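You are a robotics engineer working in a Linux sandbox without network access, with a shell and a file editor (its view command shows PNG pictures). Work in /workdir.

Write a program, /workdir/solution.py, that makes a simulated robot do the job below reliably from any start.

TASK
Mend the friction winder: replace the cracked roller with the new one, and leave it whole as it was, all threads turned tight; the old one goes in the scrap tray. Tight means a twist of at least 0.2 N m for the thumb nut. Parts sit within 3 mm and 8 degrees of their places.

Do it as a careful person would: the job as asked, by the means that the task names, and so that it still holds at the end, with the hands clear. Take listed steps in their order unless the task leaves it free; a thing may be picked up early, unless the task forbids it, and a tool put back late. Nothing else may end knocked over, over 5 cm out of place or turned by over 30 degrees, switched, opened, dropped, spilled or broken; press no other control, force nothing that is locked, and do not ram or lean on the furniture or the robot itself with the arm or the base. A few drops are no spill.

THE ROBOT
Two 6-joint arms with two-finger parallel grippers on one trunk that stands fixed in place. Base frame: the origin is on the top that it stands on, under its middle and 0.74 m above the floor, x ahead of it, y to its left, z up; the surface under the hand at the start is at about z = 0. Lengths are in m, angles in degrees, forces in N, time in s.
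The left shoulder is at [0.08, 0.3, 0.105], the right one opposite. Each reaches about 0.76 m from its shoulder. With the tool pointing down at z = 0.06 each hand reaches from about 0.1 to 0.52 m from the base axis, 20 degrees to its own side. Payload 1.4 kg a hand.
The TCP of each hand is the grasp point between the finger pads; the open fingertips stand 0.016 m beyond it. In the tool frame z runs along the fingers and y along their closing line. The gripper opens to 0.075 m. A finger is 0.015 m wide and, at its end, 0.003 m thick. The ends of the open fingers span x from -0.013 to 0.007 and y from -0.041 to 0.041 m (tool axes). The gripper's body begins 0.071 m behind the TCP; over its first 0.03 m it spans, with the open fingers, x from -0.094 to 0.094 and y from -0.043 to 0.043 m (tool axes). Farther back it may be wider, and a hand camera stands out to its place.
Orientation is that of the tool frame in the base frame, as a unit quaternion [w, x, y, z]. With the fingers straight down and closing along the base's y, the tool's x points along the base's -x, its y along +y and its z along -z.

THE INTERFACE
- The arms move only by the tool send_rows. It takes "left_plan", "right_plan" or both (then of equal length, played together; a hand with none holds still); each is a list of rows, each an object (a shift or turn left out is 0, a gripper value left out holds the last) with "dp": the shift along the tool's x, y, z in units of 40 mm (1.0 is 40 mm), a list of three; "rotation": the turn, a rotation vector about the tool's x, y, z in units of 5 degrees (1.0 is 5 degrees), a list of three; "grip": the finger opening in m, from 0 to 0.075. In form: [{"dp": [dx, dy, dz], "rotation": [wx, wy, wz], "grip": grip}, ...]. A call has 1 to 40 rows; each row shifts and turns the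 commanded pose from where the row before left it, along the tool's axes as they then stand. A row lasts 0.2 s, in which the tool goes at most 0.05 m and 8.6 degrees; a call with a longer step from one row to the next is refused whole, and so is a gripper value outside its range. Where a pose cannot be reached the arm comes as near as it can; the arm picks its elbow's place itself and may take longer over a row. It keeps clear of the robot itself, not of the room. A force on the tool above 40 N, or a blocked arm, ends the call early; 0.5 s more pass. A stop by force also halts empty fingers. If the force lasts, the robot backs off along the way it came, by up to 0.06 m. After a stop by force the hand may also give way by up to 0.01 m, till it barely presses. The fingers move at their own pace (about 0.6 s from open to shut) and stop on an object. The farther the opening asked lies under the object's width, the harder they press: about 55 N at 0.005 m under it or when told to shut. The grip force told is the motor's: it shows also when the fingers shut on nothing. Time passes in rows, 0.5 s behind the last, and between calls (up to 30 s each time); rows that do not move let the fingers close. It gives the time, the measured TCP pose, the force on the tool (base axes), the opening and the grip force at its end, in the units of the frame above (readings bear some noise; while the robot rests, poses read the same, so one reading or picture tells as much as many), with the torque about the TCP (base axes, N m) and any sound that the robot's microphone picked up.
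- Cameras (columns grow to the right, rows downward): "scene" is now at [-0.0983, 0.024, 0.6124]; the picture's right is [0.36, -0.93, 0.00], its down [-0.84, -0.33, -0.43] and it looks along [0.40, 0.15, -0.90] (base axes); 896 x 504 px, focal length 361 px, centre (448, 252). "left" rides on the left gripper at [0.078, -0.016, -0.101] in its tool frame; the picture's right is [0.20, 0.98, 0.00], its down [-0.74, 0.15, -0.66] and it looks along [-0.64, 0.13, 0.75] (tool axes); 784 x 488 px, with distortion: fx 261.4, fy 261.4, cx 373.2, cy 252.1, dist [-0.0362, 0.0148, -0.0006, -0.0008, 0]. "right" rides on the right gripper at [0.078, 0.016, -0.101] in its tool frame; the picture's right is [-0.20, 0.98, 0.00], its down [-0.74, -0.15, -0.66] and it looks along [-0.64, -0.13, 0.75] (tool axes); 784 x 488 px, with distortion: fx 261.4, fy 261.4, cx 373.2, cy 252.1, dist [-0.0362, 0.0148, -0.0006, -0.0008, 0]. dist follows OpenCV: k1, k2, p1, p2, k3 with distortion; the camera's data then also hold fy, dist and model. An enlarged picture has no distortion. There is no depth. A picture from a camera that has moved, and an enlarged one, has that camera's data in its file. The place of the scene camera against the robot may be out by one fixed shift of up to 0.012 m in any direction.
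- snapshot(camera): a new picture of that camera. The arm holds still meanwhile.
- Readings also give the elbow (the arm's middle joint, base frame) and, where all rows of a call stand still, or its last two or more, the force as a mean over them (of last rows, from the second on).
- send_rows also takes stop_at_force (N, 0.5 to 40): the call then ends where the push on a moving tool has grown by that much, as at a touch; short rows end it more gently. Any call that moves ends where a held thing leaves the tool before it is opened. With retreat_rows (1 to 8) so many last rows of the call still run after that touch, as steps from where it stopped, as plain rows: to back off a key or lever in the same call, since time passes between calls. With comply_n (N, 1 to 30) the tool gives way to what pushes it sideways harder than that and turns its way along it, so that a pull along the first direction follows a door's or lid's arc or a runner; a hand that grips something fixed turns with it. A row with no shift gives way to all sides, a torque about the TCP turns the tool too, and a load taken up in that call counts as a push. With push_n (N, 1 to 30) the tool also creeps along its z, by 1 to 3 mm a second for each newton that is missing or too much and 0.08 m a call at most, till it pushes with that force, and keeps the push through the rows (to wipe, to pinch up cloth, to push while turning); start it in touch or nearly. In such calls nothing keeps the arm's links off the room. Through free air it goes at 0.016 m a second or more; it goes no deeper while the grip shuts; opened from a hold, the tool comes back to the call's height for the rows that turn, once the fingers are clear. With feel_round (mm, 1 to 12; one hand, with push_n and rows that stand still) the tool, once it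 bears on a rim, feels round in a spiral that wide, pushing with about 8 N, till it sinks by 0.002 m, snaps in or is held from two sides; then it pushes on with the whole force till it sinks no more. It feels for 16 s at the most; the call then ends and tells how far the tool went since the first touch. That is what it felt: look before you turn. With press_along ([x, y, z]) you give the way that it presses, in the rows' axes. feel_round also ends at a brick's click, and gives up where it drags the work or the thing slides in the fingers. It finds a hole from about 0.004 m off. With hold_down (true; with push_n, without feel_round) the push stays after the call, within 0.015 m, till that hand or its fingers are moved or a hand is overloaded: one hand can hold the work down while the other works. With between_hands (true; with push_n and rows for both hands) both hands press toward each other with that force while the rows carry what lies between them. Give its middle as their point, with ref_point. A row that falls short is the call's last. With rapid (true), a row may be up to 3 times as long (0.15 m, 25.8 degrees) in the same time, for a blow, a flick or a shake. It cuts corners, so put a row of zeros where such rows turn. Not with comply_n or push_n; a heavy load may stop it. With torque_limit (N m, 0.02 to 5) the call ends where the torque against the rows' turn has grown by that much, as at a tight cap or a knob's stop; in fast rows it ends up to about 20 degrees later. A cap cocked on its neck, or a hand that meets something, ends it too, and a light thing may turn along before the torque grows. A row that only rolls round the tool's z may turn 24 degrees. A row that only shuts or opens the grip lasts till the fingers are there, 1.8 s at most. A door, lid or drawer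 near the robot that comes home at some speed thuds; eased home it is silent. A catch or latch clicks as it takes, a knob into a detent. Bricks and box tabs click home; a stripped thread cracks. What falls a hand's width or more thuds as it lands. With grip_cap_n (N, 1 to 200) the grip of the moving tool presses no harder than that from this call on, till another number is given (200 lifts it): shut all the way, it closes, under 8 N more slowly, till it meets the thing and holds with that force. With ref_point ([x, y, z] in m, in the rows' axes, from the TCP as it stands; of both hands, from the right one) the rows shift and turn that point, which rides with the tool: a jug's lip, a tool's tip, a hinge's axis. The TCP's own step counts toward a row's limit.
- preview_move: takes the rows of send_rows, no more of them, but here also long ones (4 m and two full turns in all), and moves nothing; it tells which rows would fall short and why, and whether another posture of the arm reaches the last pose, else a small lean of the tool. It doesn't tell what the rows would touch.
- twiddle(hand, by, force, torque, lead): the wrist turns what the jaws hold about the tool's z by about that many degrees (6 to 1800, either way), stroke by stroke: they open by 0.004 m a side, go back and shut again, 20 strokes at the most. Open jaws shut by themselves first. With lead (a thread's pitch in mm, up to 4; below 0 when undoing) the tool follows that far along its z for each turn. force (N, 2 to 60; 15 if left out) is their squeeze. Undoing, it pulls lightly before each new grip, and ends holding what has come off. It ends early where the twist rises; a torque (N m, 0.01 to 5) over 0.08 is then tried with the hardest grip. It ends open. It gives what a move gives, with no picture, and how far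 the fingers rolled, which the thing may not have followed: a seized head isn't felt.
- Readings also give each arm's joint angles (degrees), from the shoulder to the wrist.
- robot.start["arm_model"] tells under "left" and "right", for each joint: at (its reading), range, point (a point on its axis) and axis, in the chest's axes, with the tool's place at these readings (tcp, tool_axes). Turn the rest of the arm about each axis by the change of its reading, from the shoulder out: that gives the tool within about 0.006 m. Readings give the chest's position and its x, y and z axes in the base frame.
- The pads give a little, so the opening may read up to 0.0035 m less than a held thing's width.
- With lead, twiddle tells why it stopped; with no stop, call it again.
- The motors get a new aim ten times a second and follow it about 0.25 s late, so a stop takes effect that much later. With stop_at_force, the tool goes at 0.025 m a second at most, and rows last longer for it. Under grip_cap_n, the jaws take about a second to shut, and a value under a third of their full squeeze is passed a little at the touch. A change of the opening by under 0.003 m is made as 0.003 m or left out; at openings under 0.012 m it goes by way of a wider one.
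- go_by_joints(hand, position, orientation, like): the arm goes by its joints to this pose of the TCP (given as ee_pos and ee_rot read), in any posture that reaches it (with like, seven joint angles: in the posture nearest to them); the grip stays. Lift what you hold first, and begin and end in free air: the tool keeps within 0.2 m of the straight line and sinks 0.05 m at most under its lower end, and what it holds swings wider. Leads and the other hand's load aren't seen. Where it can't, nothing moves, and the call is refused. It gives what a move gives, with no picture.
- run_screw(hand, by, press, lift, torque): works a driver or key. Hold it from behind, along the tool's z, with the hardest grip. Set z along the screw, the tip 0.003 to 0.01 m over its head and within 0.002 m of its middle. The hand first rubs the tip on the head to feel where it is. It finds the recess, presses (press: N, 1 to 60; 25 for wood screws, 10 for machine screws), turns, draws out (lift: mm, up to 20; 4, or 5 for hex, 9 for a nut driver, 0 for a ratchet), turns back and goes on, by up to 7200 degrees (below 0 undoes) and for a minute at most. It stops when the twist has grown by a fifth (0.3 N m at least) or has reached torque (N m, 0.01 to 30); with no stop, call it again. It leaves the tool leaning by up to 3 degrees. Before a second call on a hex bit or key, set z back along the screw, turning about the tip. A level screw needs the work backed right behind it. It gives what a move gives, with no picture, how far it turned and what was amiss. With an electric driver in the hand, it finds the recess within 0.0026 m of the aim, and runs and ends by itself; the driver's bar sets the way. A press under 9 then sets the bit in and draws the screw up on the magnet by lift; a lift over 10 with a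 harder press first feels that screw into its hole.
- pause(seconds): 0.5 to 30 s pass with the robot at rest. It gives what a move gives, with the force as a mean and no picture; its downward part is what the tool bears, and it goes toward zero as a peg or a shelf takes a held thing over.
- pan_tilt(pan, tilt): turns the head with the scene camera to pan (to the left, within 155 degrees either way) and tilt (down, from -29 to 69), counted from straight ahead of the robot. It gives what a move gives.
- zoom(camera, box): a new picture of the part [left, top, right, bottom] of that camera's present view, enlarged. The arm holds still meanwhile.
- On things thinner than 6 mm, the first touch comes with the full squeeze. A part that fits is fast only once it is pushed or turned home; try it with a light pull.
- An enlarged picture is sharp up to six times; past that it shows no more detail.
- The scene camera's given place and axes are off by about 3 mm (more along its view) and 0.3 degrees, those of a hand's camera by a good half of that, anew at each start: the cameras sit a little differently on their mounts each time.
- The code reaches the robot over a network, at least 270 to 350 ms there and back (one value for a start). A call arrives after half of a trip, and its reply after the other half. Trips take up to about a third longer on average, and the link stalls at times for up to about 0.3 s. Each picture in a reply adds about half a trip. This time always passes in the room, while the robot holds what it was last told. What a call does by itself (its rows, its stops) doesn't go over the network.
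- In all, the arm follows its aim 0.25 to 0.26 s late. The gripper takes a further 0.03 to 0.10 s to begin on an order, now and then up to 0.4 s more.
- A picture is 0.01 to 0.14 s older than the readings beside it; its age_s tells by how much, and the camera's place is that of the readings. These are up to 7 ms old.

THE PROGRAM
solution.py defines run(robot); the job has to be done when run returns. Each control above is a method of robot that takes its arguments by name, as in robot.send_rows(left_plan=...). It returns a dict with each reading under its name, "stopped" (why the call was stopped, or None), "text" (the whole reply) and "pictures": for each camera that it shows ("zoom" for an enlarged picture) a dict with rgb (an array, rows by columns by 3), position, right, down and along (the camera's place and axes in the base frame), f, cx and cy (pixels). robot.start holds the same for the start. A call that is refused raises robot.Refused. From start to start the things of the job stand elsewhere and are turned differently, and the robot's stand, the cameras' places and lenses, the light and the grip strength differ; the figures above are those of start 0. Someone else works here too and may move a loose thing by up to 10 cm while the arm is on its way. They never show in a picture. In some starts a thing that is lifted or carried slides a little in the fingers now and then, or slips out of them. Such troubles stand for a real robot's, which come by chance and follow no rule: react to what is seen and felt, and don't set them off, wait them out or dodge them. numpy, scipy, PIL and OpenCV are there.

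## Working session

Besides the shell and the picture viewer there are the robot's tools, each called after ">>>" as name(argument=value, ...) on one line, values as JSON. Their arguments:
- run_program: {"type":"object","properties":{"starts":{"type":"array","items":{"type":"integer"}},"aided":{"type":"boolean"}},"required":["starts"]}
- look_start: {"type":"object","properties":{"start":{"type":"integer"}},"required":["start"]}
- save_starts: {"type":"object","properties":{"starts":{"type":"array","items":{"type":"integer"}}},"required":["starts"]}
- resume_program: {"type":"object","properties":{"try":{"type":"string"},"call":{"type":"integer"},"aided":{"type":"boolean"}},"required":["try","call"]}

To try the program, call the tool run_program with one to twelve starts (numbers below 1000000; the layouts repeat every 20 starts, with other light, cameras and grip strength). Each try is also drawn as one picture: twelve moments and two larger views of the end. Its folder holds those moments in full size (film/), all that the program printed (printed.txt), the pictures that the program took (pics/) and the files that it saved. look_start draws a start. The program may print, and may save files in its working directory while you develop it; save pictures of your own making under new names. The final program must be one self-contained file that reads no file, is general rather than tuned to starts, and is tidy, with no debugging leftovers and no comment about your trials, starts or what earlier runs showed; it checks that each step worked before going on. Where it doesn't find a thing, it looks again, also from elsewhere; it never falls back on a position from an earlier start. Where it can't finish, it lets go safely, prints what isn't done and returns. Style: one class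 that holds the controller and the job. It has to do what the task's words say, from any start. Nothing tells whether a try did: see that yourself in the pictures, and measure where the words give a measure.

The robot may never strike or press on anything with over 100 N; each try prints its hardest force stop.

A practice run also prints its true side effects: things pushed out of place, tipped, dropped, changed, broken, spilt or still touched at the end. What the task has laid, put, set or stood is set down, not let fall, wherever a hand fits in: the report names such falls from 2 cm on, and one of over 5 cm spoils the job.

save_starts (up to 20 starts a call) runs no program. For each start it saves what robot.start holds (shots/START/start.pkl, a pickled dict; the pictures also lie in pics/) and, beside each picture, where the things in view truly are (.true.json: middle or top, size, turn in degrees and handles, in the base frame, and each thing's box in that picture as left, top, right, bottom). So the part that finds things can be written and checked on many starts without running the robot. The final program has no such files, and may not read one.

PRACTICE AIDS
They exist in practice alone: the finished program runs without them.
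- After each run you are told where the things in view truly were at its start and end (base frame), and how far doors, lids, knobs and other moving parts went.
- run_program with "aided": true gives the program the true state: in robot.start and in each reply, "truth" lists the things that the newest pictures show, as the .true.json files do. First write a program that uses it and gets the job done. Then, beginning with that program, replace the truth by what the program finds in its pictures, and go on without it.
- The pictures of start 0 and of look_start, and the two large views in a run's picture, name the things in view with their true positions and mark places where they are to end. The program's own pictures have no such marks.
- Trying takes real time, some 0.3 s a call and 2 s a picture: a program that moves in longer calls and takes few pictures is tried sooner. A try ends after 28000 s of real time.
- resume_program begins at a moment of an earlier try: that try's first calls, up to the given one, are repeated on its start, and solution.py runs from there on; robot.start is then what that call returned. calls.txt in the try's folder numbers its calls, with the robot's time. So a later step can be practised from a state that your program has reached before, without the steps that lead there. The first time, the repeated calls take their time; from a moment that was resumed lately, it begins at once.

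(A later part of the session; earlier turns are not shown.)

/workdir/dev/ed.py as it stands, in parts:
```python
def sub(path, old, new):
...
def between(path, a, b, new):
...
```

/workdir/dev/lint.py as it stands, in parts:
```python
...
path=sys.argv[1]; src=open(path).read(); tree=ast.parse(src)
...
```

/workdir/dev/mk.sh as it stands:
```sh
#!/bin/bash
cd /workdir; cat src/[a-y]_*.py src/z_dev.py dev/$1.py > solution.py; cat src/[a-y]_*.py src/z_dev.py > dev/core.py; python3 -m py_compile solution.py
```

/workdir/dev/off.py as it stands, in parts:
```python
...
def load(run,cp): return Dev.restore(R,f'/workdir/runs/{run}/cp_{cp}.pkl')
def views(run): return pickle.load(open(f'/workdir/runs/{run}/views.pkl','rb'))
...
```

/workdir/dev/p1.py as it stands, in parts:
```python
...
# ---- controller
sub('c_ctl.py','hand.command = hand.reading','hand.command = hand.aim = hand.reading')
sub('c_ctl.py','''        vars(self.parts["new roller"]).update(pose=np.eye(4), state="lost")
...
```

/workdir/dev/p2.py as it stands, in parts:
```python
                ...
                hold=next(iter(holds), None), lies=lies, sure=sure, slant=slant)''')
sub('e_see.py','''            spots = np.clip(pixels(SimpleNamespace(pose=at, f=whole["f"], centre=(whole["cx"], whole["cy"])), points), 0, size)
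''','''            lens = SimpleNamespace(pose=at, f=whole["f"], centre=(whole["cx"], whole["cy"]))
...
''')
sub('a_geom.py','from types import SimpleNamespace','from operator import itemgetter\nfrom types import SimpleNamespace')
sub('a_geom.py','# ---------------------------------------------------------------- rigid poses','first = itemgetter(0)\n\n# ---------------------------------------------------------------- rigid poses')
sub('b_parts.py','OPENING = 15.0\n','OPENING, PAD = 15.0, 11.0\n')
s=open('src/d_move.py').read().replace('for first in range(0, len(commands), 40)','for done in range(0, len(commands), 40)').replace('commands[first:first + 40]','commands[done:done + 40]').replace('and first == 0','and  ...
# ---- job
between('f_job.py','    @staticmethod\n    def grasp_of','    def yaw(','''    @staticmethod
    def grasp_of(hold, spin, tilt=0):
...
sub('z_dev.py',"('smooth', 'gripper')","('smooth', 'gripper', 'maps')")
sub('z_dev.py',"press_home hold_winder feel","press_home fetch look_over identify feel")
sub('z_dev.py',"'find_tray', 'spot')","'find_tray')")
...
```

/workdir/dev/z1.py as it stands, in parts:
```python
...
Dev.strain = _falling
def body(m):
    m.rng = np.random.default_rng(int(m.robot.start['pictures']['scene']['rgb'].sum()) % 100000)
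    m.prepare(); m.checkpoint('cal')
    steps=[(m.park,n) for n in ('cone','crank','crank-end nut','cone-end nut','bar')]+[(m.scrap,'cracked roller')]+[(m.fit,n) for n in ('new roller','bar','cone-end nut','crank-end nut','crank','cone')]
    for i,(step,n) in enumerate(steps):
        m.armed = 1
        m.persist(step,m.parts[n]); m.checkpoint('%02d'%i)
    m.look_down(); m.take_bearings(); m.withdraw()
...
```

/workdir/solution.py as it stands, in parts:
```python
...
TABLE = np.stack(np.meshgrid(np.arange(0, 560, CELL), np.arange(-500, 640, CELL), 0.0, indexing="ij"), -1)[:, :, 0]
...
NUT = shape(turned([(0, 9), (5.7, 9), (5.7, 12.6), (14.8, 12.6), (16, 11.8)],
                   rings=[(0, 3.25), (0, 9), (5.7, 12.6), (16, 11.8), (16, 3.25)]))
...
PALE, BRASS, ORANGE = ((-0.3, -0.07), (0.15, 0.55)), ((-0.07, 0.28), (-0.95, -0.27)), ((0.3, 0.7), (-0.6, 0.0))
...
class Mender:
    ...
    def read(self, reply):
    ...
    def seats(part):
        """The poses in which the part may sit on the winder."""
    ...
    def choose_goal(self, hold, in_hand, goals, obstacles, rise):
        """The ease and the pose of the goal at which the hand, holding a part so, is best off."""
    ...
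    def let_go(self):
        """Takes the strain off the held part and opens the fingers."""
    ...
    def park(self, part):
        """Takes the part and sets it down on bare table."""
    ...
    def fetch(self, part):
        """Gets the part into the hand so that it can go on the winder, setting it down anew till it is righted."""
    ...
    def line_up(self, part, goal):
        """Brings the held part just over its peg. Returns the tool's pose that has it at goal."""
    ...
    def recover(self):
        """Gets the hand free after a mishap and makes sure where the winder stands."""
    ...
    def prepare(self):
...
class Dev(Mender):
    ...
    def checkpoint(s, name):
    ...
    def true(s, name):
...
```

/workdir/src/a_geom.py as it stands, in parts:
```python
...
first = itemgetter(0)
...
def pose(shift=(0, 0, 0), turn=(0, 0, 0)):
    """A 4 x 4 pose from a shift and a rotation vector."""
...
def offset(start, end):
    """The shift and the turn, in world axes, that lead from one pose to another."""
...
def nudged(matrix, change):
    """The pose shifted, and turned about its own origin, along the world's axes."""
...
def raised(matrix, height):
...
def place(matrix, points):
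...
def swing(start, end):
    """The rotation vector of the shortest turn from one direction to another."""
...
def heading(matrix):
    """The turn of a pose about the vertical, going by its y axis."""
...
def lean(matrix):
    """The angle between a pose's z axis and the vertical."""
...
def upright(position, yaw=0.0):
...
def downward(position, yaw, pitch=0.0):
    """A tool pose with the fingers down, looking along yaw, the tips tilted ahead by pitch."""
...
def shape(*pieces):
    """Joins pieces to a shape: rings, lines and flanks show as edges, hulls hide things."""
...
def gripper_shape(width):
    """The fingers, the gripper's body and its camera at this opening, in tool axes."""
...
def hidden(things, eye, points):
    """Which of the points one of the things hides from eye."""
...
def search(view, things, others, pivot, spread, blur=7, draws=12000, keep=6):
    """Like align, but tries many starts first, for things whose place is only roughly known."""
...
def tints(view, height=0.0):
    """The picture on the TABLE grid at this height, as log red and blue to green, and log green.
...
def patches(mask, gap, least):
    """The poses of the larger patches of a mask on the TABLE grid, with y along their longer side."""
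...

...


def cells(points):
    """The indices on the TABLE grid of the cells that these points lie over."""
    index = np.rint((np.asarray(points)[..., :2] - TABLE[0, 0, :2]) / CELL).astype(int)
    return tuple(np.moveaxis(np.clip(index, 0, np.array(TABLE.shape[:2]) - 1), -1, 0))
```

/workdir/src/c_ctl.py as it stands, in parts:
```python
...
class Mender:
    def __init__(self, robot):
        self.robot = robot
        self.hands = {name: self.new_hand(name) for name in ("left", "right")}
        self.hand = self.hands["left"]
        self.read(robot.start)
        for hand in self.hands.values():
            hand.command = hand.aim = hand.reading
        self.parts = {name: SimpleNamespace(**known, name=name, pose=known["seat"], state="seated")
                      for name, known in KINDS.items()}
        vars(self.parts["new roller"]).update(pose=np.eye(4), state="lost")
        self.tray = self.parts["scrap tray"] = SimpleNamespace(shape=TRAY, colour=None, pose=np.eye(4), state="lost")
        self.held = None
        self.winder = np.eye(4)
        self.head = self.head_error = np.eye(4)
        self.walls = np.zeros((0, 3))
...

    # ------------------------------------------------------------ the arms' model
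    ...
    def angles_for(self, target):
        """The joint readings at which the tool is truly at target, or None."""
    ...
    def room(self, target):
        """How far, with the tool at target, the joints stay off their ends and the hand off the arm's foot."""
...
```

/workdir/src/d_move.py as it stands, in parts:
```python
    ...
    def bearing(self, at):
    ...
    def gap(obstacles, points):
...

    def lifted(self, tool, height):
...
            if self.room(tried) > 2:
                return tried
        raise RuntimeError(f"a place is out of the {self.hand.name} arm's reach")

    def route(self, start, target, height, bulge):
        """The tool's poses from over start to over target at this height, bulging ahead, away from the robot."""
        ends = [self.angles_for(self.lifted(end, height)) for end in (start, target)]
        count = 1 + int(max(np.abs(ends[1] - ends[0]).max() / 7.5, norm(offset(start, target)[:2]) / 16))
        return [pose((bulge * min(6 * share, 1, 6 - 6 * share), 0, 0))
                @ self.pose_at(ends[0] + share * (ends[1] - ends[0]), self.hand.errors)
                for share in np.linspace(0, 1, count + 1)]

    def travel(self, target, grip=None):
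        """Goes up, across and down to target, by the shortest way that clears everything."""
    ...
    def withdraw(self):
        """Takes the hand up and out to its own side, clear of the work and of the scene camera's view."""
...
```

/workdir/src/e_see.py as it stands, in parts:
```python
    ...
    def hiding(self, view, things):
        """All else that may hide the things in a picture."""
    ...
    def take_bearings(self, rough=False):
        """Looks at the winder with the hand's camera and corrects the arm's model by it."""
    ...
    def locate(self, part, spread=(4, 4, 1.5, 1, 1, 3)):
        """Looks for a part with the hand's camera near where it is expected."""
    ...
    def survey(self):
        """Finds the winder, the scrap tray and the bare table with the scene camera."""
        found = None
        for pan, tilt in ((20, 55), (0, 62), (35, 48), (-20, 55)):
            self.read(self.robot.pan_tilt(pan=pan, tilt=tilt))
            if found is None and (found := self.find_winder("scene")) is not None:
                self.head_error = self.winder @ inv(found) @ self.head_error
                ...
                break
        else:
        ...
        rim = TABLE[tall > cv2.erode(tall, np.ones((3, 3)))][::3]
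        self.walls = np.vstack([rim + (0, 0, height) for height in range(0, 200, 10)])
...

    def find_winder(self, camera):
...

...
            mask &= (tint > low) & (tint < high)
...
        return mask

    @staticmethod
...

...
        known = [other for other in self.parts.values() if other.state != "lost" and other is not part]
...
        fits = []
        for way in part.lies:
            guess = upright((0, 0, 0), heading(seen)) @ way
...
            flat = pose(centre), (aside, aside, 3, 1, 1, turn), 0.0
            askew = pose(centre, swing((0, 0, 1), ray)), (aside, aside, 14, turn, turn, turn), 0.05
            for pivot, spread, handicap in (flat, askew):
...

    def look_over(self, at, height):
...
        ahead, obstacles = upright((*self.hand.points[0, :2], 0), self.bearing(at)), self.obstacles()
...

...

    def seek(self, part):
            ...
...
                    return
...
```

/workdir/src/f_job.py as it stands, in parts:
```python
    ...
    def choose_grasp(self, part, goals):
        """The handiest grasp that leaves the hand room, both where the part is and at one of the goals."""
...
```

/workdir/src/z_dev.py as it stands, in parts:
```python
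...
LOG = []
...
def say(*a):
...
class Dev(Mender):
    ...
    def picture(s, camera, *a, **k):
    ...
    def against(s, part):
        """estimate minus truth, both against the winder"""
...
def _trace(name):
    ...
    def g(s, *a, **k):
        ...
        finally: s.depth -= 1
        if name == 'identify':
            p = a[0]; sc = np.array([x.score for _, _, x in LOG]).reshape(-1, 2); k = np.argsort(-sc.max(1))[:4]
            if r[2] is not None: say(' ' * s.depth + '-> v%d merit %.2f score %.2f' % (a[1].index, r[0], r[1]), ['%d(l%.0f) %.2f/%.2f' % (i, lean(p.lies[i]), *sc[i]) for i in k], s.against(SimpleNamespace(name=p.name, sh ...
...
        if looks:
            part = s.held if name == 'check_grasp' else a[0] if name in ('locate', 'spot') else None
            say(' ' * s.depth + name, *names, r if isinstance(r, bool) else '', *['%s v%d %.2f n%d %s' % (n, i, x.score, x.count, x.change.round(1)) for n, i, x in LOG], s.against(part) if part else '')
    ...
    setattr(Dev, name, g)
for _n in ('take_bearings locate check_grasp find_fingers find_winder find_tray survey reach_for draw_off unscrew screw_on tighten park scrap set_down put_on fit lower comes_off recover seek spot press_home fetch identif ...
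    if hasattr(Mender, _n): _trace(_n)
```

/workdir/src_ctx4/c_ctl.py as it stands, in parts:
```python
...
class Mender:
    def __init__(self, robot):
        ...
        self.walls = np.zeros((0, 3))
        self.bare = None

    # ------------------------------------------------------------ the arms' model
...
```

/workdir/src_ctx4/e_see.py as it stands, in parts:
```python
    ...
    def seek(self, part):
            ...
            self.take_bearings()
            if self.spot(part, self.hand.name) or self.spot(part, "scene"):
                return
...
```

View /tmp/s.png

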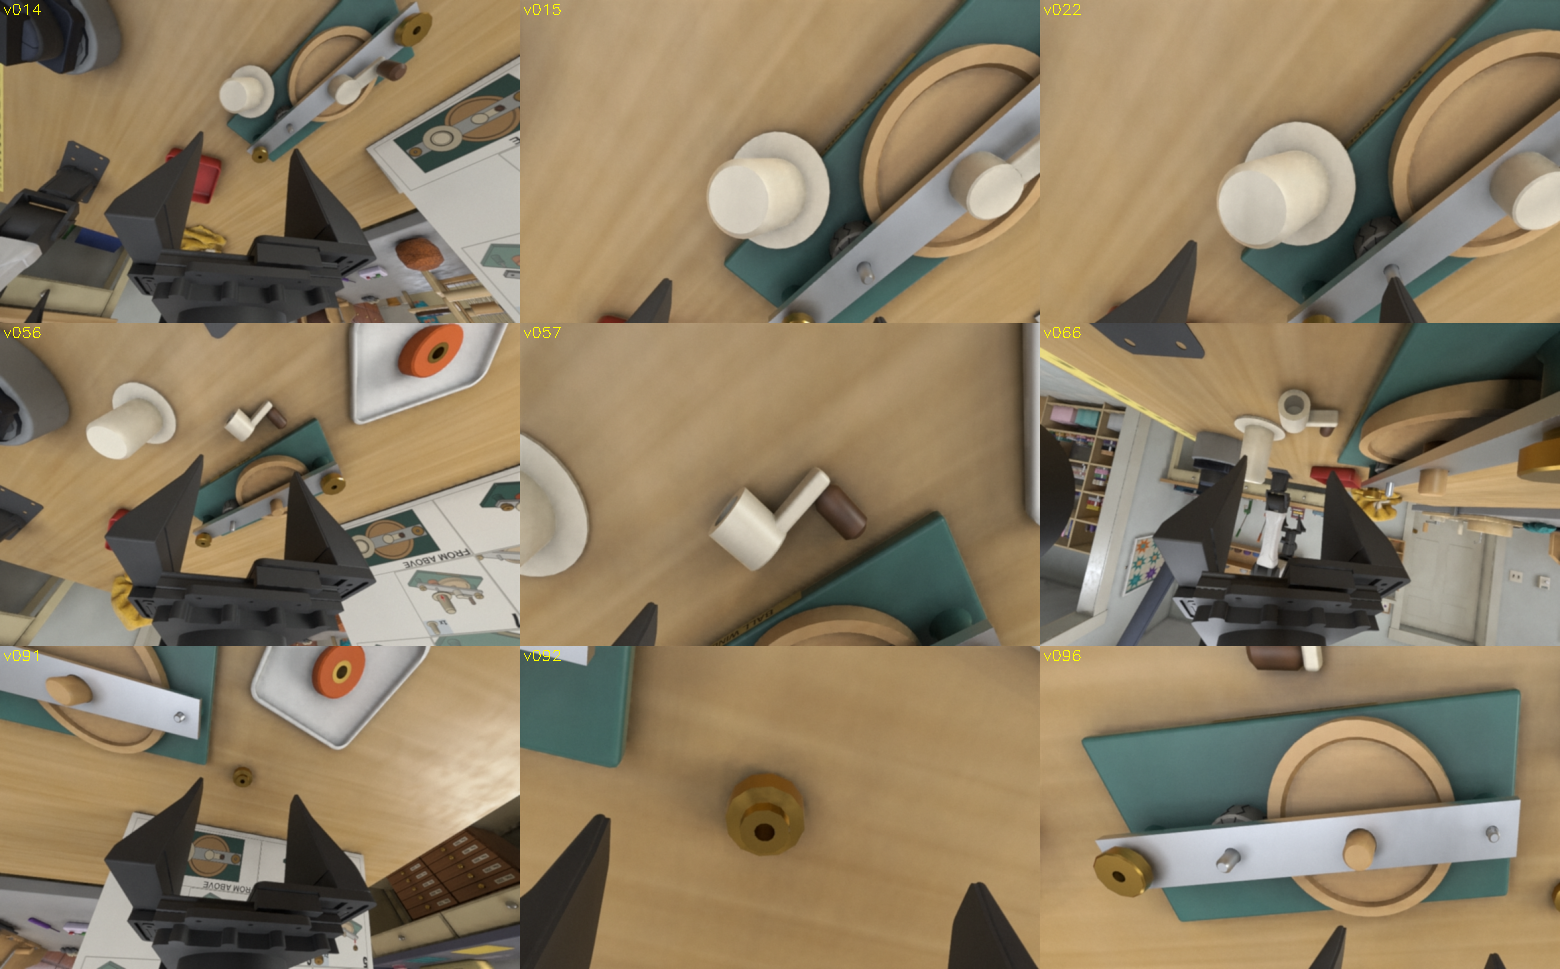

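```bash
cd /workdir && cat > dev/p3.py <<'E'
import sys; sys.path.insert(0,'dev')
from ed import *
between('e_see.py','    def spot(',None,'''    def colour_of(self, part, view):
        """The cells of the TABLE grid toward which a picture shows the part's colour, known things left out."""
        mask = self.field.copy()
        for tint, (low, high) in zip(tints(view), part.colour):
            mask &= (tint > low) & (tint < high)
        alike = [other for other in self.hiding(view, [part]) if getattr(other, "colour", PALE) == part.colour]
        mask[mask] = ~hidden(alike, view.pose[:3, 3], TABLE[mask])
        return mask

    @staticmethod
    def sightings(part, mask):
        """The poses of the patches of about the part's size, the nearest to its last place first."""
        likely = [patch.pose for patch in patches(mask, 12, 100) if 0.4 < patch.sides[1] / part.shape.span < 2.5]
        return sorted(likely, key=lambda at: norm(offset(at, part.pose)[:2]))

    def identify(self, part, view, mask, seen):
        """Fits each way of lying to the part whose colour shows toward seen. Returns the best merit, score and pose."""
        eye, form = view.pose[:3, 3], part.shape
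        ray, heights = (eye - seen[:3, 3]) / eye[2], np.arange(70.0)
        known = [other for other in self.parts.values() if other.state != "lost" and other is not part]
        floor = heights[hidden(known, eye, seen[:3, 3] + np.outer(heights, ray))].max(initial=0)
        aside, turn = np.clip(form.span / 8, 4, 12), min(12, 800 / form.span)
        fits = []
        for way in part.lies:
            guess = upright((0, 0, 0), heading(seen)) @ way
            middle = place(guess, form.middle)
            centre = seen[:3, 3] + (floor + middle[2] - place(guess, form.corners)[:, 2].min()) * ray
            thing = SimpleNamespace(shape=form, pose=pose(centre - middle) @ guess)
            flat = pose(centre), (aside, aside, 3, 1, 1, turn), 0.0
            askew = pose(centre, swing((0, 0, 1), ray)), (aside, aside, 14, turn, turn, turn), 0.05
            for pivot, spread, handicap in (flat, askew):
                fit = search(view, [thing], view.gripper, pivot, np.array(spread), blur=9, draws=6000, keep=2)
                found = SimpleNamespace(shape=form, pose=fit.motion @ thing.pose)
                if fit.count > 40 and place(found.pose, form.corners)[:, 2].min() > -8:
                    fits.append((fit.score + standing_out(mask, eye, found) / 2 - handicap, fit.score, found.pose))
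        return max(fits, key=first, default=(0, 0, None))

    def look_over(self, at, height):
        """Takes the open hand to about this height, to where its camera sees this place in front of the fingers."""
        ahead, obstacles = upright((*self.hand.points[0, :2], 0), self.bearing(at)), self.obstacles()
        reach = np.clip(norm(self.reach(at)) + 30 - 0.47 * height, 180, 380)
        tools = [self.lifted(ahead @ downward((reach - back, 0, 0), 0), height + up)
                 for up, back in product((0, 40), (0, 30, 60))]
        self.travel(max(tools, key=lambda tool: self.gap(obstacles, place(tool, gripper_shape(75).cloud))), 75)
        self.take_bearings()

    def spot(self, part):
        """Looks closely at the place where the part is thought to be, and finds out how it lies."""
        self.look_over(part.pose, 100 + part.shape.span / 2.5)
        mask = self.colour_of(part, self.picture(self.hand.name))
        for at in self.sightings(part, mask)[:1]:
            around = 0.8 * part.shape.span * np.array(list(product((-1, 1), (-1, 1), [0])))
            merit, score, found = self.identify(part, self.picture(self.hand.name, at[:3, 3] + around), mask, at)
            if merit > 0.75:
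                part.pose, part.state, part.sure = found, "loose", min(part.sure, score - 0.15)
                return True
        return False

    def seek(self, part):
        """Looks for a lost part: on its peg if it was over it, then where it was last, then from other places."""
        last = part.pose
        if norm(offset(last, part.seat)[:2]) < 12:
            part.pose = part.seat
            if self.locate(part, (1, 1, 5, 1, 1, 3)):
                part.state = "loose"
                return
        round_about = [upright(self.hand.points[0], bearing) @ pose((280, 0, 0)) for bearing in (15, -35, -70, 45)]
        for at in [last, None] + round_about:
            if at is None:
                self.withdraw()
            else:
                self.look_over(at, 190)
            part.pose = last
            mask = self.colour_of(part, self.picture("scene" if at is None else self.hand.name))
            for part.pose in self.sightings(part, mask)[:3]:
                if self.spot(part):
                    return
        part.pose = last
        raise RuntimeError(f"the {part.name} wasn't found")

''')
sub('a_geom.py','''def cells(points):''','''def standing_out(mask, eye, thing):
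    """How much more of a mask on the TABLE grid lies behind the thing, as seen from eye, than just around it."""
    near = norm(TABLE[..., :2] - thing.pose[:2, 3], axis=2) < thing.shape.span + 60
    behind = np.zeros(mask.shape, np.uint8)
    behind[near] = hidden([thing], eye, TABLE[near])
    around = cv2.dilate(behind, np.ones((7, 7))) > behind
    return mask[behind > 0].mean() - mask[around].mean() if behind.any() else 0.0


def cells(points):''')
sub('e_see.py','''for height in range(0, 200, 10)])
''','''for height in range(0, 200, 10)])
        reach = norm(TABLE[..., :2] - self.hand.points[0, :2], axis=2)
        self.field = (cv2.dilate(tall, np.ones((15, 41))) == 0) & (reach > 100) & (reach < 560)
''')
sub('c_ctl.py','        self.bare = None\n','        self.bare = self.field = None\n')
sub('f_job.py','            self.spot(part, self.hand.name)','            self.spot(part)')
between('d_move.py','    def lifted(self','    def route(','''    def lifted(self, tool, height):
        """The tool's pose at this height: leant outward, or else righted or moved out, as far as the arm needs."""
        out = np.r_[self.reach(tool), 0] / norm(self.reach(tool))
        righting = swing(tool[:3, 2], (0, 0, -1))
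        for shift, share, angle in product((0, 30, 60), (0, 0.5, 1), range(0, 60, 5)):
            tried = nudged(raised(nudged(tool, np.r_[shift * out, share * righting]), height - tool[2, 3]),
                           np.r_[0, 0, 0, angle * np.cross(out, (0, 0, 1))])
            if self.room(tried) > 2:
                return tried
        raise RuntimeError(f"a place is out of the {self.hand.name} arm's reach")

''')
between('z_dev.py',"        if name == 'identify':","        if looks:\n","""        if name == 'identify':
            p = a[0]; sc = np.array([x.score for _, _, x in LOG]).reshape(-1, 2); k = np.argsort(-sc.max(1))[:4]
            if r[2] is not None: say(' ' * s.depth + '-> v%d merit %.2f score %.2f' % (a[1].index, r[0], r[1]), ['%d(l%.0f) %.2f/%.2f' % (i, lean(p.lies[i]), *sc[i]) for i in k], s.against(SimpleNamespace(name=p.name, shape=p.shape, pose=r[2])), '%.0fs' % (time.time() - t0))
            s.views[-1].update(what=(name, p.name), seen=a[3], best=r, base=getattr(s, 'last_base', None))
""")
sub('z_dev.py',"fetch look_over identify feel","fetch identify feel")
E
python3 dev/p3.py && dev/mk.sh z1 && python3 dev/lint.py solution.py && cat > dev/o3.py <<'E'
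import sys; sys.path.insert(0,'dev')
from off import *
m=load('026_start3','cal'); V=views('026_start3'); p=m.parts['cone']; p.pose=V[-1]['parts']['cone'][1]; p.state='loose'
print(m.reach(p.pose), m.bearing(p.pose))
t=time.time(); g=m.choose_grasp(p,()); tool=p.pose@g
print('%.1fs'%(time.time()-t),'tilt',180-lean(g),'tool lean',180-lean(tool),'head',heading(tool),tool[:3,3],m.angles_for(tool))
for h in (0,15,30,45,60,90,130):
    l=m.lifted(tool,tool[2,3]+h); print(h,'%.1f'%m.room(raised(tool,h)),offset(raised(tool,h),l).round(0))
E
python3 dev/o3.py
```

```text
unknown attrs set() | unused methods {'fit', 'prepare', 'persist', 'scrap'} | unused attrs set()
unused globals {'run', 'os'}
unused args winding ['self']
long lines [1370, 1389, 1400, 1406, 1407, 1420, 1427, 1429, 1431, 1436, 1440, 1450, 1454, 1455, 1458, 1478]
[  23.65 -152.17] -81.16706865687321
0.0s tilt 60.000000000000014 tool lean 44.15523437771478 head -164.32200468032426 [ 34.16 133.97  30.82] [127.58  18.97 127.8   73.76 112.74 -30.11]
0 14.2 [ 0.  0.  0. -0. -0. -0.]
15 10.7 [ 0.  0.  0. -0. -0. -0.]
30 7.2 [ 0.  0.  0. -0. -0. -0.]
45 3.7 [ 0.  0.  0. -0. -0. -0.]
60 0.2 [ 0.  0.  0. -5.  1. -0.]
90 -6.7 [  0.   0.   0. -25.   4.  -0.]
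130 -15.9 [  0.   0.   0. -30.  25.  -4.]
```

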